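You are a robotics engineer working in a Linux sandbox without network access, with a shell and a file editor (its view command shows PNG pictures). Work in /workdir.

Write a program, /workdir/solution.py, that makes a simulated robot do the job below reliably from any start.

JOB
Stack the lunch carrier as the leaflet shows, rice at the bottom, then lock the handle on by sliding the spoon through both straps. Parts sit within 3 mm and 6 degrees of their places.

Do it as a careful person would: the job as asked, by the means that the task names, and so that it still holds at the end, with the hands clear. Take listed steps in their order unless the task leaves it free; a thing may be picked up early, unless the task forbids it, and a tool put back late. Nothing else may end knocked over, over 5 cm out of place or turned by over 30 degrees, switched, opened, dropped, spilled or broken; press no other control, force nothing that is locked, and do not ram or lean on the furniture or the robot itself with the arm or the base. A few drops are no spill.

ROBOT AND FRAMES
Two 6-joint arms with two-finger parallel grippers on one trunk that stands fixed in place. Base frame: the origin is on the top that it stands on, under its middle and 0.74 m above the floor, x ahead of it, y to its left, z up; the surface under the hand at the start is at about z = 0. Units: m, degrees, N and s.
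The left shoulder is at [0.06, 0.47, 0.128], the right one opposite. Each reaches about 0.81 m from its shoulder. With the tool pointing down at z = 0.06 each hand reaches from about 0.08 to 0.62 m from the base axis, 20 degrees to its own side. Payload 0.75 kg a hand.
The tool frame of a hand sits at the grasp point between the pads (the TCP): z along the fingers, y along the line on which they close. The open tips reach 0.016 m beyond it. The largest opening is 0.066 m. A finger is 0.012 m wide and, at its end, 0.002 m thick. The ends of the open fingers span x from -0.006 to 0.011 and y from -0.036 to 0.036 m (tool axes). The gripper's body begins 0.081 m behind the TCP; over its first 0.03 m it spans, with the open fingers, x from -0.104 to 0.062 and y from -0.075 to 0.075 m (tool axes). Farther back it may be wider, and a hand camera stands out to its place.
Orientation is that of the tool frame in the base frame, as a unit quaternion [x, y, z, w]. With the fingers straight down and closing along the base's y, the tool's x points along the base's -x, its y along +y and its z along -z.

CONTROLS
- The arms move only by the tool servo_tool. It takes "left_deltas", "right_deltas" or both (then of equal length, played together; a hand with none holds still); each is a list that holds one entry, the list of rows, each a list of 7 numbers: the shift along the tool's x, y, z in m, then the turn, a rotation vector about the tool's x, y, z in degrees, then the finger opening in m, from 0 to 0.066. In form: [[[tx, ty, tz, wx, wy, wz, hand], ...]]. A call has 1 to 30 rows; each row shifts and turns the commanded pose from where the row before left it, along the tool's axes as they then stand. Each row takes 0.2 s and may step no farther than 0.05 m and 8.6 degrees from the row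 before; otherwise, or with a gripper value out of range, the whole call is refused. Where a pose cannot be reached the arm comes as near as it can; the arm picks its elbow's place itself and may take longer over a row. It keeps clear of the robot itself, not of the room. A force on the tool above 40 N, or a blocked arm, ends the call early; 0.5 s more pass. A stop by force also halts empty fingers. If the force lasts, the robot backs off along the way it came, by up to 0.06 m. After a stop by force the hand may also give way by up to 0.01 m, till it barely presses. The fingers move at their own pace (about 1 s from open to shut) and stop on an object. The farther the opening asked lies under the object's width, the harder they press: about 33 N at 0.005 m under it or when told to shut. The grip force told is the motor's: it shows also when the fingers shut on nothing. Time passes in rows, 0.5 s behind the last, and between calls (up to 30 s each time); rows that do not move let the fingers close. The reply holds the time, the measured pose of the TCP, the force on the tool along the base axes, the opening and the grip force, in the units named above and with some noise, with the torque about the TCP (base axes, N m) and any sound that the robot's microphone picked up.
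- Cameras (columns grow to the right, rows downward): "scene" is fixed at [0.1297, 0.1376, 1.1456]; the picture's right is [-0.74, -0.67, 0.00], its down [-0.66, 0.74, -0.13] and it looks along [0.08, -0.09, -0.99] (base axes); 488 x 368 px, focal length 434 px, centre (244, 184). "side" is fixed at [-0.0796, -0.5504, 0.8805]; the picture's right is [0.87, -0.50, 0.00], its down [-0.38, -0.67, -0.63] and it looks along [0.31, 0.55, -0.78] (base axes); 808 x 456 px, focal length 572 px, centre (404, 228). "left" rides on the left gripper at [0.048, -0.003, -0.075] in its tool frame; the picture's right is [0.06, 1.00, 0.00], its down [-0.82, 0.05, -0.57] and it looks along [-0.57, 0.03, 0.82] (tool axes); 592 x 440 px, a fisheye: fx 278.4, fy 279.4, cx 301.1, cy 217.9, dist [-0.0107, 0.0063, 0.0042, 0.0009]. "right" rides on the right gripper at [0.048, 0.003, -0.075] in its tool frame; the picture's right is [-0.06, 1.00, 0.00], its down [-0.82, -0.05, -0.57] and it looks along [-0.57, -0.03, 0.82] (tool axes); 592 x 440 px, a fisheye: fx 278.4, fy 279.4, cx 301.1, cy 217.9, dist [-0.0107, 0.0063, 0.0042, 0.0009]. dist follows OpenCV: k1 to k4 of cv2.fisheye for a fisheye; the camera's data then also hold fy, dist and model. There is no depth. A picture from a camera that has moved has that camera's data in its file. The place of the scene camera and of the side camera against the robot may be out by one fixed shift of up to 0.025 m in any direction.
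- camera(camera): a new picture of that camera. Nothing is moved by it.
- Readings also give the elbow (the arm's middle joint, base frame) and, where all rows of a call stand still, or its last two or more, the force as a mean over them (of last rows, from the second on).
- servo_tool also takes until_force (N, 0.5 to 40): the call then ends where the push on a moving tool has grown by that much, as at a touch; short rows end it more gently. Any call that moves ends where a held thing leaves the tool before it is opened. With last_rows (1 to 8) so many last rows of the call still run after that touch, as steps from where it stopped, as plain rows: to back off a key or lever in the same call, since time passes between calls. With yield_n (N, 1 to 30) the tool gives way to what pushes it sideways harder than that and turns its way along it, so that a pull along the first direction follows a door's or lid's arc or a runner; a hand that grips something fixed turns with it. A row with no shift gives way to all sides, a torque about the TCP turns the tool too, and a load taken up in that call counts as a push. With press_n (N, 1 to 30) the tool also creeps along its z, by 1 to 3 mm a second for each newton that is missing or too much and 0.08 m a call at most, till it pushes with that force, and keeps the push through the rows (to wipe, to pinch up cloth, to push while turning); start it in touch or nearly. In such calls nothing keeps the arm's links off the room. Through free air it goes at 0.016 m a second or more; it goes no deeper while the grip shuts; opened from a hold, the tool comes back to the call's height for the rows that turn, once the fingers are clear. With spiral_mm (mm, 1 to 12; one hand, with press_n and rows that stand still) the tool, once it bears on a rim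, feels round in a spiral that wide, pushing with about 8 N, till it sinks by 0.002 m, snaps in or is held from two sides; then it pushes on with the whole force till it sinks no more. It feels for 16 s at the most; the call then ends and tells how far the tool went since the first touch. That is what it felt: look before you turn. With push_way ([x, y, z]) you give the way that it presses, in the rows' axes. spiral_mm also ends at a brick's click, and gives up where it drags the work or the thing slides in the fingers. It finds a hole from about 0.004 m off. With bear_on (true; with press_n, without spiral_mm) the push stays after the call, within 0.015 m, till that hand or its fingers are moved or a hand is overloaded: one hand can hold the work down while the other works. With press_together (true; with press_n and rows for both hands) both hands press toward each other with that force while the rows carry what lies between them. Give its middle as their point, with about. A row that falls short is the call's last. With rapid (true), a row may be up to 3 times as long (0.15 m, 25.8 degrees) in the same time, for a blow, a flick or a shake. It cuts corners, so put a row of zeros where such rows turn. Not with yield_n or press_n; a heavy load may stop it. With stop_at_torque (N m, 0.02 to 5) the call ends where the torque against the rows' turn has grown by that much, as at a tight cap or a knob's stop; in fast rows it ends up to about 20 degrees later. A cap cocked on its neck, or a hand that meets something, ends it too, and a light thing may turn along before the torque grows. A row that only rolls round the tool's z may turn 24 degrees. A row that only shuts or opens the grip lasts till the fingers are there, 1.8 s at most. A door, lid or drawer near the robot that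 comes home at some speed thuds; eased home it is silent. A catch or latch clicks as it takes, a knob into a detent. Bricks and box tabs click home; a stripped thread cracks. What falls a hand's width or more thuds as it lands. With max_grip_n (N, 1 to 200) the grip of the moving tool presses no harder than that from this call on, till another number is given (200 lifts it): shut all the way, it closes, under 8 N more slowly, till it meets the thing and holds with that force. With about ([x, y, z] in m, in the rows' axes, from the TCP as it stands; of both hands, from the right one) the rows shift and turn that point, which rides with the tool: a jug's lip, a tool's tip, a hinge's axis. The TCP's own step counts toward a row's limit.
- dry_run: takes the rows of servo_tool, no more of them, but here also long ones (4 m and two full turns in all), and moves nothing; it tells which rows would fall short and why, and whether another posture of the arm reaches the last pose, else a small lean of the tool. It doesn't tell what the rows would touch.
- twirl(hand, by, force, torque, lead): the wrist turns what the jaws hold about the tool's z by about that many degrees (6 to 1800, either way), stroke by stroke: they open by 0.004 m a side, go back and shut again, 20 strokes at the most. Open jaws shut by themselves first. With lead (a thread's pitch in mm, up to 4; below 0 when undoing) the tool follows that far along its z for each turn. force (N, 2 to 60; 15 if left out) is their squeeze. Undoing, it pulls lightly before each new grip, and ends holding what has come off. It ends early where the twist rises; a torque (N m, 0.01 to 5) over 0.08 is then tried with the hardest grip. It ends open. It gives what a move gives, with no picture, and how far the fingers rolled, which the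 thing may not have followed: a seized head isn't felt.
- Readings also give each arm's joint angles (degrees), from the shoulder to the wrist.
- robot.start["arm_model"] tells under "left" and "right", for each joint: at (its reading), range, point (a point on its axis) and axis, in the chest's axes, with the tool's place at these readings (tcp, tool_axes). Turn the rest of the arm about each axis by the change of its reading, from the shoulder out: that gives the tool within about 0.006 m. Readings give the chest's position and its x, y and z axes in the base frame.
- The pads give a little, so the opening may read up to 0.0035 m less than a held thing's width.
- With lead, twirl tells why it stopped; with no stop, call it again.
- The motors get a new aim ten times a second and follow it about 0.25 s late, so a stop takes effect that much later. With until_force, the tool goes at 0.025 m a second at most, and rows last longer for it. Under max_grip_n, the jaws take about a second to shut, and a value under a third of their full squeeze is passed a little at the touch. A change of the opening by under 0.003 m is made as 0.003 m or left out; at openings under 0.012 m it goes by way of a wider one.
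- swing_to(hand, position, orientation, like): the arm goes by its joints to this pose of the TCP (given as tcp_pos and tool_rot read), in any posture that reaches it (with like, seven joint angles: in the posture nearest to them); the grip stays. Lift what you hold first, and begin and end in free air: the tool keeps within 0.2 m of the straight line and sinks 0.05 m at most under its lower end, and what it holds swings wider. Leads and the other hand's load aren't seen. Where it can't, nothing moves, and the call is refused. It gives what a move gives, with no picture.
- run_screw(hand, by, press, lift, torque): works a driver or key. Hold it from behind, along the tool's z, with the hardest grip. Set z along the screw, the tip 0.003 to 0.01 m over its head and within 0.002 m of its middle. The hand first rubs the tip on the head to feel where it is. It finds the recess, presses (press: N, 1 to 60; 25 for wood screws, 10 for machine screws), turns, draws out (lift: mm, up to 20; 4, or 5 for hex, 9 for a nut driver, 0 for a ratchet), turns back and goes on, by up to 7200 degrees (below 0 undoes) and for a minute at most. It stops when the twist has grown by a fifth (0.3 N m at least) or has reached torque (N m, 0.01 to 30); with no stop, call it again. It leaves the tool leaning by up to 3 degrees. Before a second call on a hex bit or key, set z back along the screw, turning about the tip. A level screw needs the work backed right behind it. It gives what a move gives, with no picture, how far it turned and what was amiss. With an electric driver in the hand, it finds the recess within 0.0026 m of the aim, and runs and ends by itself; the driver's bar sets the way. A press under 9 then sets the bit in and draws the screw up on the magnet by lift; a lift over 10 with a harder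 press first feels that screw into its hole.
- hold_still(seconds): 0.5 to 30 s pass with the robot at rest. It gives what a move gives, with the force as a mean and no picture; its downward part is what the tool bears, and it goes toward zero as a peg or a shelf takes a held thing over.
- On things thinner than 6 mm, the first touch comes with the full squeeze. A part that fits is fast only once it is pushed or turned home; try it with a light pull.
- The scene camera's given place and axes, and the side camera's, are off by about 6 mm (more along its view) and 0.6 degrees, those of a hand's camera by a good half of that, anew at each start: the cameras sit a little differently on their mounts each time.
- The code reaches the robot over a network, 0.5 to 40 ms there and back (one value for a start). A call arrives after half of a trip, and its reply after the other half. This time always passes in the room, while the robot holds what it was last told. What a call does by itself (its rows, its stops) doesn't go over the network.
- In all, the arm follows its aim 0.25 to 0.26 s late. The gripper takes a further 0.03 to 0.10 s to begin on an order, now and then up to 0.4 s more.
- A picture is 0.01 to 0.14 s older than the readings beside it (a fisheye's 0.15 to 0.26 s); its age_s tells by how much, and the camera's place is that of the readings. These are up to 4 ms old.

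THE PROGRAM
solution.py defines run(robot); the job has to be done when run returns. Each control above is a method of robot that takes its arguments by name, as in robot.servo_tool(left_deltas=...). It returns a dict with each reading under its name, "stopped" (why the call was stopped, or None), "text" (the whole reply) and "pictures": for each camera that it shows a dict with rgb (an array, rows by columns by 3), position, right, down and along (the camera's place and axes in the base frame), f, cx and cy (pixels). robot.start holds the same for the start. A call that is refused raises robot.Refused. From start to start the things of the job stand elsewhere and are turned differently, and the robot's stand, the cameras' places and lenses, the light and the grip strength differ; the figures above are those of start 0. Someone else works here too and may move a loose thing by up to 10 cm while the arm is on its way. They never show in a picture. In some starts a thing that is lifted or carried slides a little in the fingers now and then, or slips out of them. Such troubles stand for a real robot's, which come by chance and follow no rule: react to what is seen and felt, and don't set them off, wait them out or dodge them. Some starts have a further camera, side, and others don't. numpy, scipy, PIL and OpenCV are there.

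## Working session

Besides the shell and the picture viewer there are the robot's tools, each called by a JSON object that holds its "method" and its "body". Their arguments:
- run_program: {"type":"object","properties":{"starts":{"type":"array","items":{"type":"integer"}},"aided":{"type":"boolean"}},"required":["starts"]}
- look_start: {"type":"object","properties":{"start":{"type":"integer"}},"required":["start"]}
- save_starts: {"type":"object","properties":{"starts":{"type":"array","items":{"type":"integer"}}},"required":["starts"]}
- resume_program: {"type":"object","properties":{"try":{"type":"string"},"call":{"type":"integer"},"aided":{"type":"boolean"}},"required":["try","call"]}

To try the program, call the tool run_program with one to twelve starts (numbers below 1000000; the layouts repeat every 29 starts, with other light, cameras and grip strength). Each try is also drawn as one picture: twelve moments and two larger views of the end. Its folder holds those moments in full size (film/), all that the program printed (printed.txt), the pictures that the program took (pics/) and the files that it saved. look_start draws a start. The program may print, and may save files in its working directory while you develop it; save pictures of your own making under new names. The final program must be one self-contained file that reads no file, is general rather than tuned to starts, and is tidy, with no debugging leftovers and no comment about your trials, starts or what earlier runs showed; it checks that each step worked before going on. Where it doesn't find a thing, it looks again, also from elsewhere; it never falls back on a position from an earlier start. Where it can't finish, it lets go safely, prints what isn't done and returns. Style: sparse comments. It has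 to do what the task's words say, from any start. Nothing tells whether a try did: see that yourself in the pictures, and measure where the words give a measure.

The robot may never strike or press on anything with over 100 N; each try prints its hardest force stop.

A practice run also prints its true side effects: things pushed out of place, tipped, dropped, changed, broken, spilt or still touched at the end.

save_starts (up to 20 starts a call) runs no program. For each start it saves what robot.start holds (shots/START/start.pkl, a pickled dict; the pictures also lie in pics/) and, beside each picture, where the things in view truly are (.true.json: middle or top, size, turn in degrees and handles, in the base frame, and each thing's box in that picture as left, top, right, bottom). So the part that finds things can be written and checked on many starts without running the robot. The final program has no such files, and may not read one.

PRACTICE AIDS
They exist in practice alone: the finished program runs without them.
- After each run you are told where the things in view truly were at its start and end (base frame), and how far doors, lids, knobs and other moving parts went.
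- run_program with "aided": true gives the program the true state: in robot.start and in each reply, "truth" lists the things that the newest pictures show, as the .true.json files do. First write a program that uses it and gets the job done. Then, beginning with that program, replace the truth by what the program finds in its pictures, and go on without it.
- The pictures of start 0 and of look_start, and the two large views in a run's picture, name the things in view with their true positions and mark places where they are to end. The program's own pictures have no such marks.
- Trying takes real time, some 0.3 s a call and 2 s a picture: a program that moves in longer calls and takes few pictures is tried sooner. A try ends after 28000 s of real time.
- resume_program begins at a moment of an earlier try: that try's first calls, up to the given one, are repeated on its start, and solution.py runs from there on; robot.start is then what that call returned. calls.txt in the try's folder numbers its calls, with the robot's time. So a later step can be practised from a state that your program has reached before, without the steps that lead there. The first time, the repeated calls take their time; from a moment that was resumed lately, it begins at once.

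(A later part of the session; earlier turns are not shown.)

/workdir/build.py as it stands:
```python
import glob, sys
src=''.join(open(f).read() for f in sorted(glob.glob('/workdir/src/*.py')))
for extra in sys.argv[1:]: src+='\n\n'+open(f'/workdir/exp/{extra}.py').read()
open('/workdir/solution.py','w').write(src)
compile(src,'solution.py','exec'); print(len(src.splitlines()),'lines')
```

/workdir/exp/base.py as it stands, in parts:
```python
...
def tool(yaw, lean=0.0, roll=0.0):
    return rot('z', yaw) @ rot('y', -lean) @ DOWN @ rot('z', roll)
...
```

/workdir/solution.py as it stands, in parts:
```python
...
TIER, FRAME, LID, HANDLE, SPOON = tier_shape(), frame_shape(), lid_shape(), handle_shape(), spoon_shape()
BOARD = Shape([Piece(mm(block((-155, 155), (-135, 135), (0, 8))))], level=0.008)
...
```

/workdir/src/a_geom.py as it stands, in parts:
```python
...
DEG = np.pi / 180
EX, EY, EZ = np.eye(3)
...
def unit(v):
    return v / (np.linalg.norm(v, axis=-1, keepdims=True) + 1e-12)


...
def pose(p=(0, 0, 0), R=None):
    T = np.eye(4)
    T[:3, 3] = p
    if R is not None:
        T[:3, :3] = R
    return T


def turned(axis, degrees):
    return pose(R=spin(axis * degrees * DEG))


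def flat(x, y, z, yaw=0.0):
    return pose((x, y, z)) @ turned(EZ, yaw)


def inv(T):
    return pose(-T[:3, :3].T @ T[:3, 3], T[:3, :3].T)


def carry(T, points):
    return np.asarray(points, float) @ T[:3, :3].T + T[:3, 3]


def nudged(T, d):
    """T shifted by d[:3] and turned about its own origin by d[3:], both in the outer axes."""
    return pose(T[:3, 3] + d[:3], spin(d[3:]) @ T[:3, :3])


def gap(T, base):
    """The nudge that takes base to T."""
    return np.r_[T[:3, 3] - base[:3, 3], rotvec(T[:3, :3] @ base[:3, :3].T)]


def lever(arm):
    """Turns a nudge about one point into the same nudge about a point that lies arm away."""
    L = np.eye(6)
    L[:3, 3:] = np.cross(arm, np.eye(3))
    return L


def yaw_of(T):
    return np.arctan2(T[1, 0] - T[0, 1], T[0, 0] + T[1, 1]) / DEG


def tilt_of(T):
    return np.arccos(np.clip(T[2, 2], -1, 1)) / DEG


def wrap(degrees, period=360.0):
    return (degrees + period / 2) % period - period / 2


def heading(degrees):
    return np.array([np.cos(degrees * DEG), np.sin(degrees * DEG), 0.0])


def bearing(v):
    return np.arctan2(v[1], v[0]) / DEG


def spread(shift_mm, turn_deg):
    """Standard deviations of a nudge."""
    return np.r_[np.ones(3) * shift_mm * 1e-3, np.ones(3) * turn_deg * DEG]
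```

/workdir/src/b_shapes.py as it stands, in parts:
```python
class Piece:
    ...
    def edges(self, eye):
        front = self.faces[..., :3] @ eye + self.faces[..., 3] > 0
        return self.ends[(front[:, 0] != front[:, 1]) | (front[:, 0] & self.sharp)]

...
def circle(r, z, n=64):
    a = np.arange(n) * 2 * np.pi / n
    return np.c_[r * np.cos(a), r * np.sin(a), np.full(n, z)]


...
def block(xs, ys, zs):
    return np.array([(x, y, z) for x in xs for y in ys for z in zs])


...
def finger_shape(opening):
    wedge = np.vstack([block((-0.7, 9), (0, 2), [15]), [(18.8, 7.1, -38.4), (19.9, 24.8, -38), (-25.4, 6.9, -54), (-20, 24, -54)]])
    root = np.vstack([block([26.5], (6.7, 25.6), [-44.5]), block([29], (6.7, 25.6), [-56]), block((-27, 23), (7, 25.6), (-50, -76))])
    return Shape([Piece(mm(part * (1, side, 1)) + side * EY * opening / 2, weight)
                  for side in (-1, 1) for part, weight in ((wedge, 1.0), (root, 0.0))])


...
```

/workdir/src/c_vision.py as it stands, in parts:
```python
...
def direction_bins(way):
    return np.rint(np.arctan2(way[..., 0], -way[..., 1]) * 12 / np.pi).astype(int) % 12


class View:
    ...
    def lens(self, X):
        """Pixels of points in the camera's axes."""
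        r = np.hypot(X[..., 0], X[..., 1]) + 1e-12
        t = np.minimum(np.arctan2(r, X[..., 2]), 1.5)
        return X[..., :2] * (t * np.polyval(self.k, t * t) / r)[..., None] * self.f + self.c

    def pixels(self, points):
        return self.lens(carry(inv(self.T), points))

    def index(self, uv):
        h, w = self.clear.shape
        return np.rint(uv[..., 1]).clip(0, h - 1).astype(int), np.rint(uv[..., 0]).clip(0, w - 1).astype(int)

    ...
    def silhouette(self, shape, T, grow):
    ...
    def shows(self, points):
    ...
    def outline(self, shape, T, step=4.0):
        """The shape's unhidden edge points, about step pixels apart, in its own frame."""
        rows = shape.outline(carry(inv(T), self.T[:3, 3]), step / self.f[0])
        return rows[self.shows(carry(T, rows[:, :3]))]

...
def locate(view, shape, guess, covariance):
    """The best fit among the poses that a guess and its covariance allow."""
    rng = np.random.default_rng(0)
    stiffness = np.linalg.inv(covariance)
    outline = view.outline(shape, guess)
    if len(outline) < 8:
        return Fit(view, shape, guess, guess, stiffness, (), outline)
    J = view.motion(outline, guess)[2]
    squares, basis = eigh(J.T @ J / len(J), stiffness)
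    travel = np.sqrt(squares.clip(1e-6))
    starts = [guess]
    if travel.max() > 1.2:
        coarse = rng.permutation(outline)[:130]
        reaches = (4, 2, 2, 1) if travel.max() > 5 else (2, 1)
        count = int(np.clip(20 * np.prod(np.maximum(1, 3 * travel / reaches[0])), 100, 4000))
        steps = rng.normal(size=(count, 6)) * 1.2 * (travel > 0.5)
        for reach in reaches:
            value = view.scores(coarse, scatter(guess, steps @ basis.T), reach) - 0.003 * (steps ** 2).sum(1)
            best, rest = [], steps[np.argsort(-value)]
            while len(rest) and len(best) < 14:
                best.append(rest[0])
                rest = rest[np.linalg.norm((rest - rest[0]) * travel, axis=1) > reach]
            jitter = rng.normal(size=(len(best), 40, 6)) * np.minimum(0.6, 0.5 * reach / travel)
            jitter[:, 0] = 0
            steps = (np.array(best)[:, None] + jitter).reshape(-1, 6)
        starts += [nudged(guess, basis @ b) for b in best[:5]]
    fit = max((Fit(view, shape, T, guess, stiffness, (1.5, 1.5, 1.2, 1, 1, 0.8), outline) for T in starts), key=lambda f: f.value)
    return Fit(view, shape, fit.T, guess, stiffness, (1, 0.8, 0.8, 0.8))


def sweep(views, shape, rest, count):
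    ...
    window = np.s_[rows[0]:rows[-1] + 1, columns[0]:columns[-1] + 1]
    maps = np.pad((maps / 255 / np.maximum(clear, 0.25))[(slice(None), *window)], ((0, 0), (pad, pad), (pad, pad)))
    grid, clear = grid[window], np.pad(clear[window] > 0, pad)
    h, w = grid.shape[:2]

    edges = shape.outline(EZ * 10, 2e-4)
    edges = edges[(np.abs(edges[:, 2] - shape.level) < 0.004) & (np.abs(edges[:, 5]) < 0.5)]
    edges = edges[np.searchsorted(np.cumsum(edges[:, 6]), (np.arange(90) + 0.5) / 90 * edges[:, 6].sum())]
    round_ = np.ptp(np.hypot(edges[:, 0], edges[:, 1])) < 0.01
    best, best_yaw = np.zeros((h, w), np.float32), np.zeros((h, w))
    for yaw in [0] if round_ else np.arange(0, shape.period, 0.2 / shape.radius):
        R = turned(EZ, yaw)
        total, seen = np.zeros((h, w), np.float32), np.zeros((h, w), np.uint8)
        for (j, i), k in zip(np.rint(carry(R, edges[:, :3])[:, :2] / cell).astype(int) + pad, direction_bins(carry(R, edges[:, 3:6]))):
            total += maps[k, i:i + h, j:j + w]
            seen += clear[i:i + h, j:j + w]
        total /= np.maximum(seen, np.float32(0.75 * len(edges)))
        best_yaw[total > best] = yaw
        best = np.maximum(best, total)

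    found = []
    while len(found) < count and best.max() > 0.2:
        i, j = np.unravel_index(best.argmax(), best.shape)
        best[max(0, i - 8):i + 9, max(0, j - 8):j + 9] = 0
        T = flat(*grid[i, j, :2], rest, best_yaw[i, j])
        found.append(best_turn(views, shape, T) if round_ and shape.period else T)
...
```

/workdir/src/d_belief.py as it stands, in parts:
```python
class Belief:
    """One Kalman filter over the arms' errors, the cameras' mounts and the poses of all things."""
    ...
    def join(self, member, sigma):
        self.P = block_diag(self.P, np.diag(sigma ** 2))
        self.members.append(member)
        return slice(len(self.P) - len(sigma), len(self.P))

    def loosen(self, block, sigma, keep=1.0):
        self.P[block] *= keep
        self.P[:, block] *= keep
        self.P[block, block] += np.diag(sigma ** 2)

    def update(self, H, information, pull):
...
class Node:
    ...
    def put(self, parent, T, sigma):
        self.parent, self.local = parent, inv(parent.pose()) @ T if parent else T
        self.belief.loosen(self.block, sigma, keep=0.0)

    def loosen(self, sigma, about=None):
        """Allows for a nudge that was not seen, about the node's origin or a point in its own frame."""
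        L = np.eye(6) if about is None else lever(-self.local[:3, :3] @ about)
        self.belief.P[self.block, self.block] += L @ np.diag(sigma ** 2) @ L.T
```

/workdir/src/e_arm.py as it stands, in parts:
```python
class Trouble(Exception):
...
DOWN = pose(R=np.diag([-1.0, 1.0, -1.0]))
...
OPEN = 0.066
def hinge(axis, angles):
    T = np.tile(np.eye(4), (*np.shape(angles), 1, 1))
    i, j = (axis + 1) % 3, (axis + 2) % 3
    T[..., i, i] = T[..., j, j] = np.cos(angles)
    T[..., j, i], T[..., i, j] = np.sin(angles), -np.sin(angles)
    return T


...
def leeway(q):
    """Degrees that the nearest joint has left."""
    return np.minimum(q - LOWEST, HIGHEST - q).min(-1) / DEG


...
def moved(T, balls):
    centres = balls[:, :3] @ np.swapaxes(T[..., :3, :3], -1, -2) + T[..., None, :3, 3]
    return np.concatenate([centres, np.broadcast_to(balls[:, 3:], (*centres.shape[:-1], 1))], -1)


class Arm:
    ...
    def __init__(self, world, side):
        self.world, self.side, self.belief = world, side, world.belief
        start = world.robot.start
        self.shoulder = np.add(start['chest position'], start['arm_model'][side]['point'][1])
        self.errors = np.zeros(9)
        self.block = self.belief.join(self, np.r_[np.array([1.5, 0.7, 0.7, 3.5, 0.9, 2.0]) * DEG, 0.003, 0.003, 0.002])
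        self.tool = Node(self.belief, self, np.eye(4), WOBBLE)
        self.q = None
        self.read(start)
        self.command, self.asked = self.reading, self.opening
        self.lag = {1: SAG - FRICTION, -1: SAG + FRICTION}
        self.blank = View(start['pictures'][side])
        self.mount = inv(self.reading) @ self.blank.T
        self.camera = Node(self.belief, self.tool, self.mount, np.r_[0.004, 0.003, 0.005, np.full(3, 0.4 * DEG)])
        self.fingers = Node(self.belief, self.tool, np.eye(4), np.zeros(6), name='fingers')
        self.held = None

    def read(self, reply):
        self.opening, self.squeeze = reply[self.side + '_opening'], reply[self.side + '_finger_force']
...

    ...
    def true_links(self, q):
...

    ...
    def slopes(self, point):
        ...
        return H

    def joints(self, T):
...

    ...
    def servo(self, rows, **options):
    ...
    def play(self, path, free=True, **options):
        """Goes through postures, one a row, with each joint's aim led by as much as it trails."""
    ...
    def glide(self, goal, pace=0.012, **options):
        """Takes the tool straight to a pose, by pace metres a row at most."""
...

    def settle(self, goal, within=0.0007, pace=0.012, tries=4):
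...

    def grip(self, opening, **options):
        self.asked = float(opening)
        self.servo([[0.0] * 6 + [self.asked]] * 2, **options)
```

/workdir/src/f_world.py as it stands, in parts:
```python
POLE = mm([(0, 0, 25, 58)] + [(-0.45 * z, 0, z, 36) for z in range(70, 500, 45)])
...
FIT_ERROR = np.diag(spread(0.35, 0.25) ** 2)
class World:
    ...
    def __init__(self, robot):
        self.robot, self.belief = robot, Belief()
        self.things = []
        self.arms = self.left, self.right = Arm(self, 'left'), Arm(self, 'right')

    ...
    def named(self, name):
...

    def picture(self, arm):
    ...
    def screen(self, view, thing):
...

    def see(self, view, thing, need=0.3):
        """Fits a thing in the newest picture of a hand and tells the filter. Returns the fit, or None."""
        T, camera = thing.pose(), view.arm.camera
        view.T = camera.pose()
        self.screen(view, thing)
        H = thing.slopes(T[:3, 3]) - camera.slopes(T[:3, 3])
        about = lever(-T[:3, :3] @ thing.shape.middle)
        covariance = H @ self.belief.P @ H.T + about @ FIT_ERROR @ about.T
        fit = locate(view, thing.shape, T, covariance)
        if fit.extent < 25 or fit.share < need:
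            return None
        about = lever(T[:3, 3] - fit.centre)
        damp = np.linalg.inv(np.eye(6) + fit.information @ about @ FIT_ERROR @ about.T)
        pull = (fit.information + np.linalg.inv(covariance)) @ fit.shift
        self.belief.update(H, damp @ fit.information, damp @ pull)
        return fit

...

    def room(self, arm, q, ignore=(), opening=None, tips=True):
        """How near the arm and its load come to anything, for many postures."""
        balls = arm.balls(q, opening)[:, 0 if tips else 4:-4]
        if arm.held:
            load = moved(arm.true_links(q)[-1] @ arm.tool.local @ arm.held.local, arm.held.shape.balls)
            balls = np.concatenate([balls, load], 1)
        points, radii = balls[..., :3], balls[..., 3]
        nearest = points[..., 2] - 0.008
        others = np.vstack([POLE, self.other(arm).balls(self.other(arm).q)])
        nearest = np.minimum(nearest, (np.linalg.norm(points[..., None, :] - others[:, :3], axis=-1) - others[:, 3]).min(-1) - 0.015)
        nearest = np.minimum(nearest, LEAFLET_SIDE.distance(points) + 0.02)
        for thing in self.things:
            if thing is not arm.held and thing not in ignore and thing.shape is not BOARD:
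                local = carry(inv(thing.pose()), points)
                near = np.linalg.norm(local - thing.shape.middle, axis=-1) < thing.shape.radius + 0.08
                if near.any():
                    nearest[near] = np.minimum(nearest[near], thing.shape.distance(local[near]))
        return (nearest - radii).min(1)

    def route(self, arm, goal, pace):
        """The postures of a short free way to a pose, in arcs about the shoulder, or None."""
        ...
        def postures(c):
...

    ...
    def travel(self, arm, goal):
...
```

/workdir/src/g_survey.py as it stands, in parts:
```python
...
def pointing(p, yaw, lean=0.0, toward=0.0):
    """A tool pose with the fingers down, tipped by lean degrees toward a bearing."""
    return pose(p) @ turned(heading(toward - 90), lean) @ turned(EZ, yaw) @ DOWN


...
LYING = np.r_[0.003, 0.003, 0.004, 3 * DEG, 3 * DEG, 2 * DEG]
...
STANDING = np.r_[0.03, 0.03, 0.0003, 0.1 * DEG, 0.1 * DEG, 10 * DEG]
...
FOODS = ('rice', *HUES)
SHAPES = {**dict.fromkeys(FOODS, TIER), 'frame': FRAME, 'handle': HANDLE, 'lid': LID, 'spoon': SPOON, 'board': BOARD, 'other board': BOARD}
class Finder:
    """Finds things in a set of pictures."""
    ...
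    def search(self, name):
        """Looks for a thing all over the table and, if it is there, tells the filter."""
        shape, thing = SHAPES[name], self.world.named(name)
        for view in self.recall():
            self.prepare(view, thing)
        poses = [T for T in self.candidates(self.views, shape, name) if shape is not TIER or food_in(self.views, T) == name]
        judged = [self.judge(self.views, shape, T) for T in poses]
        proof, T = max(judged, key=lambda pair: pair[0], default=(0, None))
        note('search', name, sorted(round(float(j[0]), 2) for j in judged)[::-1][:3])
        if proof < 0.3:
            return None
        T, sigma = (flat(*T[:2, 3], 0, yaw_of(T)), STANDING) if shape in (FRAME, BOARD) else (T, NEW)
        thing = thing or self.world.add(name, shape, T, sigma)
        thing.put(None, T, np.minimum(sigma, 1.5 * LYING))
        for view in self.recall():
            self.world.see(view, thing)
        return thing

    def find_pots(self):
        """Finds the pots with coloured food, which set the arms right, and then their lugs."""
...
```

```bash
cd /workdir && export OMP_NUM_THREADS=1 OPENBLAS_NUM_THREADS=1 && python - <<'E'
s=open('src/c_vision.py').read()
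old=s[s.index("        total, seen = np.zeros((h, w), np.float32), np.zeros((h, w), np.uint8)"):s.index("        best_yaw[total > best]")]
new='''        total = np.ones((h, w), np.float32)
        for part in parts:
            hits, seen = np.zeros((h, w), np.float32), np.zeros((h, w), np.uint8)
            for (j, i), k in zip(np.rint(carry(R, part[:, :3])[:, :2] / cell).astype(int) + pad, direction_bins(carry(R, part[:, 3:6]))):
                hits += maps[k, i:i + h, j:j + w]
                seen += clear[i:i + h, j:j + w]
            total *= (hits / np.maximum(seen, np.float32(0.75 * len(part)))) ** (1 / len(parts))
'''
s=s.replace(old,new)
s=s.replace("    round_ = np.ptp(","    parts = [edges[chosen] for chosen in (edges[:, 7] == 0, edges[:, 7] > 0) if chosen.sum() > 10]\n    round_ = np.ptp(")
open('src/c_vision.py','w').write(s)

s=open('src/a_geom.py').read()
s=s.replace('''def nudged(T, d):''','''def raised(T, height):
    return pose(EZ * height) @ T


def backed(T, distance):
    return T @ pose(-EZ * distance)


def nudged(T, d):''')
s=s.replace('''def wrap(degrees''','''def levelled(T, z=0.0):
    return flat(T[0, 3], T[1, 3], z, yaw_of(T))


def wrap(degrees''')
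open('src/a_geom.py','w').write(s)

s=open('src/e_arm.py').read()
s=s.replace("        self.mount = inv(self.reading) @ self.blank.T\n","        self.blank.clear[self.blank.silhouette(finger_shape(OPEN), self.reading, 10)] = 0\n        self.mount = inv(self.reading) @ self.blank.T\n")
s=s.replace('''    def grip(self, opening, **options):
        self.asked = float(opening)
        self.servo([[0.0] * 6 + [self.asked]] * 2, **options)
''','''    def grip(self, opening, **options):
        if opening != self.asked:
            self.asked = float(opening)
            self.servo([[0.0] * 6 + [self.asked]] * 2, **options)

    def holding(self, T):
        """The tool pose that puts the held thing at T."""
        return T @ inv(self.held.local)
''')
s=s.replace("        self.command, self.asked = self.reading, self.opening\n","        self.command, self.asked = self.reading, None\n")
open('src/e_arm.py','w').write(s)

s=open('src/f_world.py').read()
old=s[s.index("    def see(self"):s.index("    def room(self")]
new='''    def compare(self, view, thing):
        """A thing's best fit in a picture, with the slopes and the covariance of its pose against the camera."""
        T, camera = thing.pose(), view.arm.camera
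        view.T = camera.pose()
        self.screen(view, thing)
        H = thing.slopes(T[:3, 3]) - camera.slopes(T[:3, 3])
        about = lever(-T[:3, :3] @ thing.shape.middle)
        covariance = H @ self.belief.P @ H.T + about @ FIT_ERROR @ about.T
        return locate(view, thing.shape, T, covariance), H, covariance

    def see(self, view, thing, need=0.3, slack=None, about=None):
        """Fits a thing in a picture and tells the filter; with slack the thing may have moved. Returns the fit, or None."""
        fit, H, covariance = self.compare(view, thing)
        fit.jumped = False
        if slack is not None and fit.extent >= 25:
            steady = self.belief.P.copy()
            thing.loosen(slack, about)
            loose = self.compare(view, thing)
            if loose[0].extent >= 25 and loose[0].share > max(need, 1.12 * fit.share + 0.02):
                fit, H, covariance = loose
                fit.jumped = True
            else:
                self.belief.P = steady
        note('see', view, thing, fit)
        if fit.extent < 25 or fit.share < need:
            return None
        about = lever(thing.pose()[:3, 3] - fit.centre)
        damp = np.linalg.inv(np.eye(6) + fit.information @ about @ FIT_ERROR @ about.T)
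        pull = (fit.information + np.linalg.inv(covariance)) @ fit.shift
        self.belief.update(H, damp @ fit.information, damp @ pull)
        return fit

'''
s=s.replace(old,new)
old=s[s.index("    def room(self"):s.index("        points, radii = balls")]
new='''    def room(self, arm, q, ignore=(), opening=None, keep_off=()):
        """How near the arm and its load come to anything, for many postures."""
        balls = arm.balls(q, opening)[:, :-4]
        if arm.held:
            load = moved(arm.true_links(q)[-1] @ arm.tool.local @ arm.held.local, arm.held.shape.balls)
            balls = np.concatenate([balls, load], 1)
'''
s=s.replace(old,new)
s=s.replace("others = np.vstack([POLE, self.other(arm).balls(self.other(arm).q)])","others = np.vstack([POLE, self.other(arm).balls(self.other(arm).q), *keep_off])")
s=s.replace("        nearest = points[..., 2] - 0.008\n","        nearest = points[..., 2] - self.floor\n")
s=s.replace("        self.things = []\n","        self.things, self.floor = [], 0.0\n")
s=s.replace("        rng = np.random.default_rng(0)\n        grip","        rng = self.rng\n        grip")
s=s.replace("self.robot, self.belief = robot, Belief()","self.robot, self.belief, self.rng = robot, Belief(), np.random.default_rng(0)")
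open('src/f_world.py','w').write(s)

s=open('src/g_survey.py').read()
s="\n\n"+s[s.index("LYING = "):]
s=s.replace("(flat(*T[:2, 3], 0, yaw_of(T)), STANDING)","(levelled(T), STANDING)")
open('src/g_finder.py','w').write(s)
import os; os.remove('src/g_survey.py')
E
cat > src/h_scout.py <<'E'


TABLE = block(np.arange(0.12, 0.53, 0.025), np.arange(-0.42, 0.63, 0.025), [0.03])
OVERHEAD = 0.25


def pointing(p, yaw, lean=0.0, toward=0.0):
    """A tool pose with the fingers down, tipped by lean degrees toward a bearing."""
    return pose(p) @ turned(heading(toward - 90), lean) @ turned(EZ, yaw) @ DOWN


class Scout(World):
    """Chooses where to look from, and finds what is missing."""

    def vantage(self, arm, points, worth, distances, leans, towards=(0, 360), upward=2, keep_off=()):
        """Takes a hand to where its camera shows the most worth among points; returns how well each is shown."""
        rng, count, camera = self.rng, 3000, arm.blank
        toward, lean = rng.uniform(*towards, count) * DEG, rng.uniform(*leans, count) * DEG
        T = hinge(2, toward) @ hinge(1, -lean) @ hinge(2, rng.uniform(0, 2 * np.pi, count)) @ DOWN
        aim = points[rng.choice(len(points), count, p=worth / worth.sum())]
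        T[:, :3, 3] = aim - T[:, :3, 2] * rng.uniform(*distances, (count, 1))
        q = arm.joints(T)
        fit = (leeway(q) > 4) & (T[:, 2, 3] > self.floor + 0.04)
        eyes, q, T = T[fit] @ arm.camera.local, q[fit], T[fit]
        rays = points - eyes[:, None, :3, 3]
        quality = np.minimum(1, (distances[0] + 0.08) / np.linalg.norm(rays, axis=-1)) * np.abs(unit(rays)[..., 2]) ** upward
        quality *= camera.clear[camera.index(camera.lens(rays @ eyes[:, :3, :3]))]
        ease = 1 - 0.04 * np.abs(q - arm.q).sum(1)
        best = np.argsort(-(quality @ worth) * ease)[:150]
        best = best[self.room(arm, q[best], opening=OPEN, keep_off=keep_off) > 0.022][:30]
        camera.balls = np.vstack([self.other(arm).balls(self.other(arm).q), *keep_off])
        camera.screens = [(t.shape, t.pose()) for t in self.things if t.shape is not BOARD]
        for i in best:
            camera.T = eyes[i]
            quality[i] *= camera.shows(points + 0.004 * unit(eyes[i, :3, 3] - points))
        for i in sorted(best, key=lambda i: -(quality[i] @ worth) * ease[i])[:6]:
            path = self.route(arm, T[i], 0.04)
            if path is not None:
                arm.play(path)
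                arm.grip(OPEN)
                return quality[i]
        raise Trouble(f'the {arm.side} hand finds no place to look from')

    def scan(self, arm, worth, count, distances):
        """Pictures of the table that between them cover what is worth seeing; worth is used up."""
        views = []
        for _ in range(count):
            worth *= 1 - 0.6 * self.vantage(arm, TABLE, worth, distances, (0, 28))
            views.append(self.picture(arm))
        return views

    def survey(self):
        self.floor = OVERHEAD
        for arm in self.arms:
            T = arm.tool.pose()
            outward = bearing(T[:3, 3] - arm.shoulder)
            higher = (pointing((*T[:2, 3], 0.3), yaw_of(T @ DOWN), lean, outward) for lean in range(0, 45, 3))
            arm.grip(OPEN)
            arm.glide(next((P for P in higher if leeway(arm.joints(P)) > 2), T), 0.02)
        worths = [np.where(side * TABLE[:, 1] > 0.06 * side - 0.1, 1.0, 0.02) for side in (1, -1)]
        finder = Finder(self, [])
        for count in (4, 2, 2, 2, 2):
            for arm, worth in zip(self.arms, worths):
                finder.views += self.scan(arm, worth, count, (0.17 if self.named('frame') else 0.27, 0.33))
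            if not self.things:
                finder.find_pots()
            missing = [name for name in ('frame', *SHAPES) if not (self.named(name) or finder.search(name))]
            if self.named('frame'):
                self.floor = 0.06 if missing else 0.0
            if not missing:
                return
        raise Trouble('not found: ' + ', '.join(missing))

    def find_again(self, arm, thing):
        """Looks for a thing that has left its place, first near it, then all over the table."""
        away = np.linalg.norm(TABLE[:, :2] - thing.pose()[:2, 3], axis=1)
        self.floor = OVERHEAD if thing.shape is FRAME else 0.06
        try:
            for looker, reach in ((arm, 0.09), (arm, 0.14), (self.other(arm), 0.2), (arm, 0.5), (self.other(arm), 0.5)):
                if not looker.held:
                    views = self.scan(looker, np.exp(-0.5 * (away / reach) ** 2), 3, (0.27 if thing.shape is FRAME else 0.16, 0.33))
                    if Finder(self, views).search(thing.name):
                        return
        finally:
            self.floor = 0.0
        raise Trouble(f'the {thing.name} is not found again')
E
cat > exp/log.py <<'E'
import os, sys, traceback
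LOG = open('log.txt', 'w'); REC = []
def truth_of(name):
    c = [t for k, t in REC[0].truth.items() if name in k]
    return c[0] if len(c) == 1 else None
def note(*a):
    if not REC: return
    r = REC[0]; s = ' '.join(map(str, a))
    if a[0] == 'see':
        v, t, f = a[1:]
        if t.name == 'fingers' and f.share > .45: return
        s = f"  {v.arm.side[0]}#{v.__dict__.setdefault('n', r.n)} {t.name} s{f.share:.2f} e{f.extent:.0f} u{f.surprise:.0f} d{np.linalg.norm(f.shift[:3])*1000:.1f}/{np.linalg.norm(f.shift[3:])/DEG:.1f}{' JUMP' if f.jumped else ''}"
        v.__dict__.setdefault('fits', []).append((t.shape, f.T, v.T, list(v.screens)))
        if v.n == r.n: draw(v)
    elif a[0] == 'rel':
        t, fr = a[1:]; u, w = truth_of(t.name), truth_of('frame'); E = inv(levelled(fr.pose())) @ t.pose()
        h = u['size'][2] / 2 - (0.0043 if t.shape is SPOON else 0) if u else 0
        s = f"REL {t.name} est {(carry(E, (0, 0, h)) * 1000).round(1).tolist()} y{wrap(yaw_of(E), 180):.1f} t{tilt_of(E):.1f}"
        if u and w:
            F = flat(*w['centre'][:2], 0, yaw_of(fr.pose()) + wrap(w['yaw'] - yaw_of(fr.pose()), 180))
            s += f" true {(carry(inv(F), u['centre']) * 1000).round(1).tolist()} y{wrap(u['yaw'] - w['yaw'], 180):.0f} t{u['tilt']} frame t{w['tilt']} err{((fr.pose()[:2, 3] - w['centre'][:2]) * 1000).round().tolist()}"
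    LOG.write((s if a[0] == 'see' else f'[{r.n} {r.last["time_s"] if r.__dict__.get("last") else 0:.0f}s] ' + s).replace(', ', ',') + '\n'); LOG.flush()
def draw(v):
    im = cv2.resize(np.ascontiguousarray(v.image[..., ::-1].clip(0, 255).astype(np.uint8)), None, fx=2, fy=2, interpolation=cv2.INTER_CUBIC); keep = v.T, v.screens
    for shape, T, v.T, v.screens in v.fits:
        for x, y in (v.pixels(carry(T, v.outline(shape, T, 4.0)[:, :3])) + .5) * 2 - .5:
            cv2.circle(im, (int(x * 16), int(y * 16)), 14, (0, 255, 255), -1, cv2.LINE_AA, 4)
    v.T, v.screens = keep; cv2.imwrite(f'fit_{v.n:03d}.jpg', im)
class Counter(Recorder):
    def __getattr__(s, name):
        def call(**kw):
            r = getattr(s.robot, name)(**kw); s.n += 1; s.note(r)
            if name != 'camera': s.last = r
            if r.get('stopped'): note('STOP', r['stopped'])
            return r
        return call
_run = run
def run(robot):
    REC.append(Counter(robot)); t0 = time.time()
    try: _run(REC[0])
    except Exception: note(traceback.format_exc()); print(traceback.format_exc()[-600:])
    note('end real', round(time.time() - t0), 'cpu', round(time.process_time()))
E
cat > src/i_job.py <<'E'


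PAD = 0.004
STAND = np.array([0.28, 0.04])
STRAP_TOP, SHOULDER, PLATE_TOP = 0.248, 0.229, 0.2323
SEATS = {**{food: 0.004 + 0.04 * i for i, food in enumerate(FOODS)}, 'lid': 0.205, 'handle': SHOULDER}
MOVED = np.r_[0.012, 0.012, 0.002, 2 * DEG, 2 * DEG, 8 * DEG]
SLID = spread(3, 4)
SHOVED = np.r_[0.004, 0.004, 0.0005, 1 * DEG, 1 * DEG, 3 * DEG]
BUILT = spread(0.7, 0.5)


def pinch(point, closing, depth, lean=0.0, roll=0.0):
    """A grip on a point that lies depth beyond the TCP, closing along a bearing; lean turns it about that line, roll across it."""
    return pose(point) @ turned(EZ, closing - 90) @ DOWN @ turned(EY, lean) @ turned(EX, roll) @ pose((-PAD, 0, -depth))


def rim_grips(offsets):
    return [(abs(offset) / 10 + abs(lean) / 6, pinch(0.0528 * heading(side + offset) + 0.045 * EZ, side + offset + flip, 0.003, lean))
            for side in (90, 270) for offset in offsets for flip in (0, 180) for lean in (0, -10, 10)]


GRIPS = {
    TIER: rim_grips((0, -12, 12)),
    FRAME: [(abs(lean) / 10, pinch((x, 0, 0.226), closing, 0.0, lean))
            for x in (-0.0593, 0.0593) for closing in (0, 180) for lean in (0, -15, 15, -30, 30)],
    LID: [(lean / 10, pinch((0, 0, 0.019), closing, 0.009, lean)) for closing in range(0, 360, 20) for lean in (15, 22, 29, 36)],
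    HANDLE: [(abs(roll) / 10, pinch((0, 0, 0.05), closing, 0.002, 0, roll)) for closing in (0, 180) for roll in range(-42, 43, 6)],
    SPOON: [(abs(lean) / 10, pinch((0.0783, 0, 0.002), 270, 0.008, lean)) for lean in (0, -10, 10)]}
ANY_RIM_GRIPS = rim_grips((0, -20, 20, -40, 40))
OPENINGS = {TIER: 0.026, FRAME: 0.03, LID: 0.046, HANDLE: 0.044, SPOON: 0.048}
WIDTHS = {TIER: (0.0015, 0.007), FRAME: (0.001, 0.007), LID: (0.016, 0.026), HANDLE: (0.009, 0.018), SPOON: (0.022, 0.031)}


class Handler(Scout):
    """Takes things up and sets them down."""

    def merit(self, arm, tools, ignore, opening):
        """How comfortably an arm takes each row of tool poses; below zero it cannot."""
        q = arm.joints(np.array(tools))
        merit = np.minimum(leeway(q).min(1) - 1, 10)
        for i in np.flatnonzero(merit > 0):
            merit[i] = min(merit[i], 1000 * self.room(arm, q[i], ignore, opening).min())
        return merit

    def choose(self, arm, thing, T, grips, courses, ignore=()):
        """The best grip on a thing at T, and the course (poses of the thing) that it allows; or None."""
        standoff = 0.02 if thing.shape is FRAME else 0.08
        ignore, opening = (thing, *ignore), OPENINGS[thing.shape]
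        picks = self.merit(arm, [[T @ G, backed(T @ G, standoff), raised(T @ G, standoff)] for _, G in grips], ignore, opening)
        options = []
        for (cost, G), pick in zip(grips, picks):
            if pick > 0:
                for course, place in zip(courses, self.merit(arm, [[P @ G for P in course] for course in courses], ignore, opening)):
                    if place > 0:
                        options.append((min(pick, place) + 0.2 * (pick + place) - cost, G, course))
        return max(options, key=lambda option: option[0])[1:] if options else None

    def spots(self, thing, margin):
        """Level poses where a thing can stand free, wholly on the table or on a board."""
        points = block(np.arange(0.12, 0.44, 0.01), np.arange(-0.36, 0.5, 0.01), [0.01])
        footprint = 0.058
        free = np.min([np.linalg.norm(points - p * (1, 1, 0), axis=1) - r
                       for p, r in ((EZ, 0.08), (self.left.shoulder, 0.14), (self.right.shoulder, 0.14))], 0) > footprint
        rests = np.zeros(len(points))
        for other in self.things:
            local = carry(inv(levelled(other.pose())), points)
            if other.shape is BOARD:
                beyond = np.abs(local[:, :2]) - other.shape.pieces[0].points[:, :2].max(0)
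                inside = beyond.max(1) < -footprint
                free &= inside | (np.linalg.norm(beyond.clip(0), axis=1) > footprint + 0.004)
                rests[inside] = BOARD.level
            elif other is not thing:
                free &= np.linalg.norm(local[:, None, :2] - other.shape.balls[:, :2], axis=2).min(1) > footprint + margin
        return np.c_[points[:, :2], rests][free]

    def stays(self, arm, thing):
        """Whether a new picture shows a thing where it was."""
        fit = self.see(self.picture(arm), thing, slack=MOVED)
        return fit is not None and not fit.jumped

    def close_in(self, arm, thing, grip):
        """Brings the open fingers round a thing in stages; gives up where it has moved."""
        stages = (0.03, 0.0) if thing.shape is FRAME else (0.08, 0.03, 0.0)
        self.travel(arm, backed(thing.pose() @ grip, stages[0]))
        for before, distance in zip(stages, stages[1:]):
            if not self.stays(arm, thing):
                return False
            arm.grip(OPENINGS[thing.shape])
            if distance == 0:
                arm.settle(backed(thing.pose() @ grip, before - 0.005), 0.0015, tries=2)
            arm.glide(backed(thing.pose() @ grip, distance))
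        arm.settle(thing.pose() @ grip, tries=2)
        return True

    def take(self, arm, thing, plan):
        """Grips a thing as plan() says, and returns the course that goes with the grip."""
        for _ in range(4):
            chosen = plan()
            if chosen is None:
                return None
            grip, course = chosen
            note('take', thing.name, arm.side, 'q', (arm.joints(thing.pose() @ grip) / DEG).round())
            arm.grip(OPEN)
            if self.close_in(arm, thing, grip):
                arm.grip(0.0)
                note('gripped', arm.opening)
                low, high = WIDTHS[thing.shape]
                if low < arm.opening < high:
                    arm.held, arm.pivot = thing, carry(grip, (PAD, 0, 0.006))
                    thing.put(arm.tool, thing.pose(), BUILT)
                    thing.loosen(SLID, arm.pivot)
                    return course
                arm.grip(OPENINGS[thing.shape])
                arm.glide(backed(arm.tool.pose(), 0.035))
            self.find_again(arm, thing)
        raise Trouble(f'the {thing.name} cannot be gripped')

    def check_load(self, arm, view):
        """Measures how the held thing sits in the fingers."""
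        arm.held.loosen(spread(0.2, 0.3), arm.pivot)
        return self.see(view, arm.held, slack=SLID, about=arm.pivot)

    def lift(self, arm):
        arm.glide(raised(arm.tool.pose(), 0.05))
        self.check_load(arm, self.picture(arm))

    def let_go(self, arm, parent, T, sigma):
        thing, arm.held = arm.held, None
        arm.grip(OPENINGS[thing.shape])
        thing.put(parent, T, sigma)
        arm.glide(backed(arm.tool.pose(), 0.042 if thing.shape is FRAME else 0.032))

    def set_down(self, arm, T):
        thing = arm.held
        self.travel(arm, arm.holding(raised(T, 0.03)))
        self.check_load(arm, self.picture(arm))
        arm.glide(arm.holding(raised(T, 0.008)))
        arm.glide(arm.holding(raised(T, -0.002)), 0.004, free=False)
        self.let_go(arm, None, T, np.minimum(LYING, SHOVED))
        self.see(self.picture(arm), thing)


class Job(Handler):
    """The steps of the leaflet."""

    @property
    def frame(self):
        return self.named('frame')

    def axis(self):
        """The frame's level pose, with its x along the straps away from the right shoulder."""
        F = levelled(self.frame.pose())
        return F if F[:3, 0] @ (F[:3, 3] - self.right.shoulder) > 0 else F @ turned(EZ, 180)

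    def courses(self, thing, turns=(0, 180)):
        """The ways down between the straps: from above them to the thing's seat."""
        return [[self.axis() @ flat(0, 0, z, yaw) for z in (STRAP_TOP + 0.008, SEATS[thing.name])] for yaw in turns]

    def stand_frame(self):
        """Sets the frame where both arms reach it, with its straps in line with the right arm."""
        arm, frame = self.left, self.frame

        def plan():
            spots, now = self.spots(frame, 0.014), levelled(frame.pose())
            cost = np.linalg.norm((spots[:, :2] - STAND) * (0.6, 1), axis=1) + 10 * spots[:, 2]
            for spot in spots[np.argsort(cost)[:12]]:
                turn = wrap(bearing(spot - self.right.shoulder) - yaw_of(now), 180)
                ends = [np.r_[spot - now[:3, 3], 0, 0, by * DEG] for by in (turn, turn - 180 * np.sign(turn))]
                for end in ends:
                    chosen = self.choose(arm, frame, now, GRIPS[FRAME], [[raised(nudged(now, t * end), 0.012) for t in np.linspace(0, 1, 30)]])
                    if chosen and np.abs(np.diff(arm.joints(np.array(chosen[1]) @ chosen[0]), axis=0)).max() < 30 * DEG:
                        return chosen

        self.park(self.right)
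        self.vantage(arm, *self.frame_points(), (0.16, 0.3), (10, 60), upward=0)
        self.see(self.picture(arm), frame, slack=MOVED)
        course = self.take(arm, frame, plan)
        if course is None:
            raise Trouble('the frame has no place to stand')
        arm.glide(arm.holding(course[0]), 0.005)
        arm.play(arm.joints(np.array(course) @ inv(frame.local)))
        arm.glide(arm.holding(raised(course[-1], -0.014)), 0.004, free=False)
        self.let_go(arm, None, levelled(course[-1]), STANDING * (0.2, 0.2, 1, 1, 1, 0.3))
        arm.grip(OPEN)
        self.see(self.picture(arm), frame)
        self.vantage(arm, *self.frame_points(), (0.16, 0.3), (10, 60), upward=0)
        self.see(self.picture(arm), frame)

    def frame_points(self):
        points = carry(self.frame.pose(), FRAME.balls[:, :3])
        return points, np.ones(len(points))

    def park(self, arm):
        outward = heading(-25 if arm is self.left else 25)
        self.travel(arm, pointing(arm.shoulder * (1, 1, 0) + 0.3 * outward + 0.22 * EZ, bearing(outward)))

    def relay(self, thing, arm, courses):
        """Has a thing set down where the arm can take it along one of the courses."""
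        for helper in (self.other(arm), arm):
            def plan():
                spots = self.spots(thing, 0.03)
                reach = np.max([np.linalg.norm(spots[:, :2] - a.shoulder[:2], axis=1) for a in (arm, helper)], 0)
                for spot in spots[np.argsort(np.maximum(reach, 0.36) + self.rng.uniform(0, 0.01, len(spots)))[:15]]:
                    places = [flat(*spot, bearing(spot - arm.shoulder) + 90 + yaw) for yaw in (0, 180, 30, 210, -30, 150)]
                    places = [P for P in places if self.choose(arm, thing, P, GRIPS[thing.shape], courses, self.carrier())]
                    grips = ANY_RIM_GRIPS if thing.shape is TIER else GRIPS[thing.shape]
                    chosen = places and self.choose(helper, thing, thing.pose(), grips, [[raised(P, 0.04), P] for P in places])
                    if chosen:
                        return chosen

            self.park(self.other(helper))
            course = self.take(helper, thing, plan)
            if course:
                self.lift(helper)
                self.set_down(helper, course[-1])
                self.park(helper)
                return
        raise Trouble(f'the {thing.name} is out of reach')

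    def carrier(self):
        return [self.frame] + [t for t in self.things if t.parent is self.frame]

    def fetch(self, arm, thing, courses):
        """Takes a thing up so that it can go along one of courses(); returns its turn against the frame's axis."""
        for _ in range(3):
            course = self.take(arm, thing, lambda: self.choose(arm, thing, thing.pose(), GRIPS[thing.shape], courses(), self.carrier()))
            if course:
                self.lift(arm)
                return yaw_of(inv(self.axis()) @ course[-1])
            self.relay(thing, arm, courses())
        raise Trouble(f'the {thing.name} is out of reach')

    def watch(self, arm):
        """Looks at the frame and the load with both hands."""
        for looker in (self.other(arm), arm):
            view = self.picture(looker)
            self.see(view, self.frame, slack=SHOVED)
            for part in self.carrier()[1:][-1:]:
                self.see(view, part)
            self.check_load(arm, view)
        note('rel', arm.held, self.frame)

    def post(self, arm, places, points, distances, leans, towards):
        """Sets the other hand where it sees points and is out of the arm's way to places."""
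        looker = self.other(arm)
        keep_off = list(arm.balls(arm.joints(np.array([arm.holding(P) for P in places]))))
        self.vantage(looker, points, np.ones(len(points)), distances, leans, towards, 0, keep_off)
        self.see(self.picture(looker), self.frame, slack=MOVED)

    def seat(self, arm, thing, turn, heights):
        """Lowers the held thing between the straps, by way of heights where it is looked at and set right."""
        def at(z):
            return arm.holding(self.axis() @ flat(0, 0, z, turn))

        self.travel(arm, at(heights[0]))
        for z, lower in zip(heights, (*heights[1:], SEATS[thing.name] - 0.003)):
            for _ in range(3):
                self.watch(arm)
                miss = gap(at(z), arm.tool.pose())
                if np.linalg.norm(miss[:2]) < 0.001 and np.linalg.norm(miss[3:]) < 1 * DEG:
                    break
                arm.settle(at(z), 0.0005)
            arm.glide(at(lower), 0.008 if z - lower > 0.03 else 0.003, free=lower in heights)
        self.watch(arm)
        self.let_go(arm, self.frame, self.axis() @ flat(0, 0, SEATS[thing.name], turn), 2 * BUILT)
        self.see(self.picture(self.other(arm)), thing, slack=SLID)
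        note('rel', thing, self.frame)

    def stack(self, food):
        arm, tier = self.left, self.named(food)
        turn = self.fetch(arm, tier, lambda: self.courses(tier))
        course, toward = self.courses(tier, [turn])[0], yaw_of(self.axis())
        if food in ('rice', 'sambar'):
            self.post(arm, course, self.frame_points()[0], (0.18, 0.28), (45, 75), (toward + 30, toward + 75))
        bottom = SEATS[food] + 0.012
        self.seat(arm, tier, turn, [z for z in (STRAP_TOP + 0.008, STRAP_TOP - 0.022) if z > bottom] + [bottom])

    def do(self):
        self.survey()
        note('surveyed')
        self.stand_frame()
        for food in FOODS:
            self.stack(food)
        self.park(self.left)


def run(robot):
    Job(robot).do()
E
python build.py rec log
```

```text
1451 lines
```

{"method": "run_program", "body": {"starts": [0], "aided": true}}

```text
start 0: the program ran to its end; ended at 180 s after 86 calls; force stops 0; side effects: none; picture: runs/008_start0/film.png
truly, at the start (base frame, m): carrier frame middle [0.329, 0.071, 0.124], turned 164.0 degrees; rice tier middle [0.426, 0.239, 0.031], turned 81.0 degrees; sambar tier middle [0.259, -0.103, 0.031], turned -88.0 degrees; kootu tier middle [0.222, 0.424, 0.031], turned -69.0 degrees; beans tier middle [0.23, 0.256, 0.031], turned -76.0 degrees; beetroot tier middle [0.488, 0.444, 0.03], turned -153.0 degrees; carrier lid middle [0.235, -0.318, 0.02], turned 113.0 degrees; carrier handle middle [0.372, -0.109, 0.037], turned -88.0 degrees; locking spoon middle [0.444, -0.214, 0.019], turned -88.0 degrees; lunch carrier leaflet middle [0.641, 0.128, 0.133], turned -91.0 degrees; draining board middle [0.347, 0.343, 0.004], turned -90.0 degrees; draining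 board middle [0.334, -0.18, 0.01], turned -88.0 degrees
truly, at the end (base frame, m): carrier frame middle [0.272, 0.034, 0.124], turned -114.0 degrees; rice tier middle [0.273, 0.034, 0.027], turned 66.0 degrees; sambar tier middle [0.259, -0.103, 0.031], turned -88.0 degrees; kootu tier middle [0.222, 0.424, 0.031], turned -69.0 degrees; beans tier middle [0.23, 0.256, 0.031], turned -76.0 degrees; beetroot tier middle [0.488, 0.444, 0.03], turned -153.0 degrees; carrier lid middle [0.235, -0.318, 0.02], turned 113.0 degrees; carrier handle middle [0.372, -0.109, 0.037], turned -88.0 degrees; locking spoon middle [0.444, -0.214, 0.019], turned -88.0 degrees; draining board middle [0.334, -0.18, 0.01], turned -88.0 degrees; draining board middle [0.347, 0.343, 0.004], turned -90.0 degrees; lunch carrier leaflet middle [0.641, 0.128, 0.133], turned -91.0 degrees
 "solution.py", line 1327, in fetch
    course = self.take(arm, thing, lambda: self.choose(arm, thing, thing.pose(), GRIPS[thing.shape], courses(), self.carrier()))
  File "solution.py", line 1205, in take
    if self.close_in(arm, thing, grip):
       ~~~~~~~~~~~~~^^^^^^^^^^^^^^^^^^
  File "solution.py", line 1185, in close_in
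    self.travel(arm, backed(thing.pose() @ grip, stages[0]))
    ~~~~~~~~~~~^^^^^^^^^^^^^^^^^^^^^^^^^^^^^^^^^^^^^^^^^^^^^
  File "solution.py", line 913, in travel
    raise Trouble(f'the {arm.side} arm has no free way')
<run_path>.Trouble: the left arm has no free way
```

```bash
cd /workdir && ls runs/008_start0 | head -8 | tr '\n' ' '; grep -v "^  [lr]#" runs/008_start0/log.txt | head -14; sed -n '/surveyed/,/Traceback/p' runs/008_start0/log.txt; tail -1 runs/008_start0/log.txt
```

```text
calls.txt film film.png fit_020.jpg fit_023.jpg fit_025.jpg fit_039.jpg fit_042.jpg [20 33s] search frame [0.49,0.17,0.16]
[20 33s] search rice [0.5]
[20 33s] search handle [0.61,0.13,0.12]
[20 33s] search lid [0.42,0.1]
[20 33s] search spoon [0.6,0.26,0.23]
[20 33s] search board [0.72,0.68,0.62]
[20 33s] search other board [0.63,0.39,0.37]
[20 33s] surveyed
[23 71s] take frame left q [-57.   8.  81. -11.  79.  52.]
[31 84s] gripped 0.0027
[42 110s] take rice left q [ -36.   11.  110.    1.   56. -116.]
[52 128s] gripped 0.0031
[60 144s] REL rice est [-2.2,-0.5,274.1] y0.2 t1.1 true [-1.7,1.4,274.0] y0 t1 frame t0 err[2.0,2.0]
[66 149s] REL rice est [-1.3,-1.0,277.8] y0.3 t0.2 true [-1.3,0.5,278.0] y0 t0 frame t0 err[2.0,2.0]
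[20 33s] surveyed
  l#23 frame s0.61 e606 u6 d2.5/0.2
[23 71s] take frame left q [-57.   8.  81. -11.  79.  52.]
  l#25 frame s0.59 e504 u2 d1.7/0.3
[31 84s] gripped 0.0027
  l#39 frame s0.63 e388 u3 d7.9/0.6
  l#42 frame s0.60 e612 u7 d3.7/0.4
[42 110s] take rice left q [ -36.   11.  110.    1.   56. -116.]
  l#45 rice s0.75 e336 u2 d0.8/0.6
  l#48 rice s0.73 e364 u1 d0.5/0.5
[52 128s] gripped 0.0031
  l#54 rice s0.72 e335 u0 d0.9/1.3
  r#56 frame s0.54 e554 u4 d2.2/0.4
  r#59 frame s0.55 e518 u3 d0.6/0.3
  r#59 rice s0.58 e122 u7 d2.9/0.9
  l#60 frame s0.52 e125 u2 d1.7/0.2
  l#60 rice s0.71 e336 u1 d0.6/0.3
[60 144s] REL rice est [-2.2,-0.5,274.1] y0.2 t1.1 true [-1.7,1.4,274.0] y0 t1 frame t0 err[2.0,2.0]
  r#65 frame s0.55 e536 u2 d0.3/0.2
  r#65 rice s0.54 e96 u2 d1.0/0.5
  l#66 frame s0.52 e125 u1 d0.6/0.2
  l#66 rice s0.70 e337 u1 d0.6/0.4
[66 149s] REL rice est [-1.3,-1.0,277.8] y0.3 t0.2 true [-1.3,0.5,278.0] y0 t0 frame t0 err[2.0,2.0]
  r#71 frame s0.56 e543 u1 d0.2/0.2
  r#71 rice s0.57 e84 u2 d0.7/0.5
  l#72 frame s0.54 e116 u1 d0.4/0.1
  l#72 rice s0.70 e337 u1 d0.6/0.4
[72 154s] REL rice est [-0.5,-0.8,280.7] y-0.0 t0.1 true [-0.4,0.9,281.0] y-1 t0 frame t0 err[2.0,2.0]
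  r#74 frame s0.57 e474 u1 d0.2/0.2
  r#74 rice s0.55 e280 u3 d0.8/0.6
  l#75 frame s0.58 e135 u2 d0.6/0.1
  l#75 rice s0.70 e336 u1 d0.5/0.4
[75 160s] REL rice est [-0.3,-0.2,249.6] y-0.2 t0.1 true [0.5,1.3,250.0] y-1 t0 frame t0 err[2.0,2.0]
  r#78 frame s0.52 e459 u1 d0.6/0.2
  r#78 rice s0.54 e185 u1 d1.0/0.2
  l#79 frame s0.66 e137 u1 d1.0/0.2
  l#79 rice s0.67 e331 u1 d0.5/0.3
[79 171s] REL rice est [0.5,0.6,40.0] y0.4 t0.4 true [1.8,0.8,40.0] y0 t0 frame t0 err[1.0,2.0]
  r#81 frame s0.53 e458 u3 d0.8/0.2
  r#81 rice s0.57 e178 u1 d0.4/0.4
  l#82 frame s0.62 e123 u1 d0.7/0.3
  l#82 rice s0.64 e331 u1 d0.5/0.3
[82 174s] REL rice est [-0.3,1.2,26.4] y0.3 t0.4 true [-0.4,0.9,27.0] y0 t0 frame t0 err[1.0,3.0]
  r#85 rice s0.54 e184 u1 d1.6/0.4
[85 178s] REL rice est [-0.6,0.8,25.4] y0.4 t0.0 true [-0.4,0.9,27.0] y0 t0 frame t0 err[2.0,3.0]
[85 178s] take sambar left q [-75.  46.  52.  -4.  71.  27.]
[86 180s] Traceback (most recent call last):
[86 180s] end real 205 cpu 41
```

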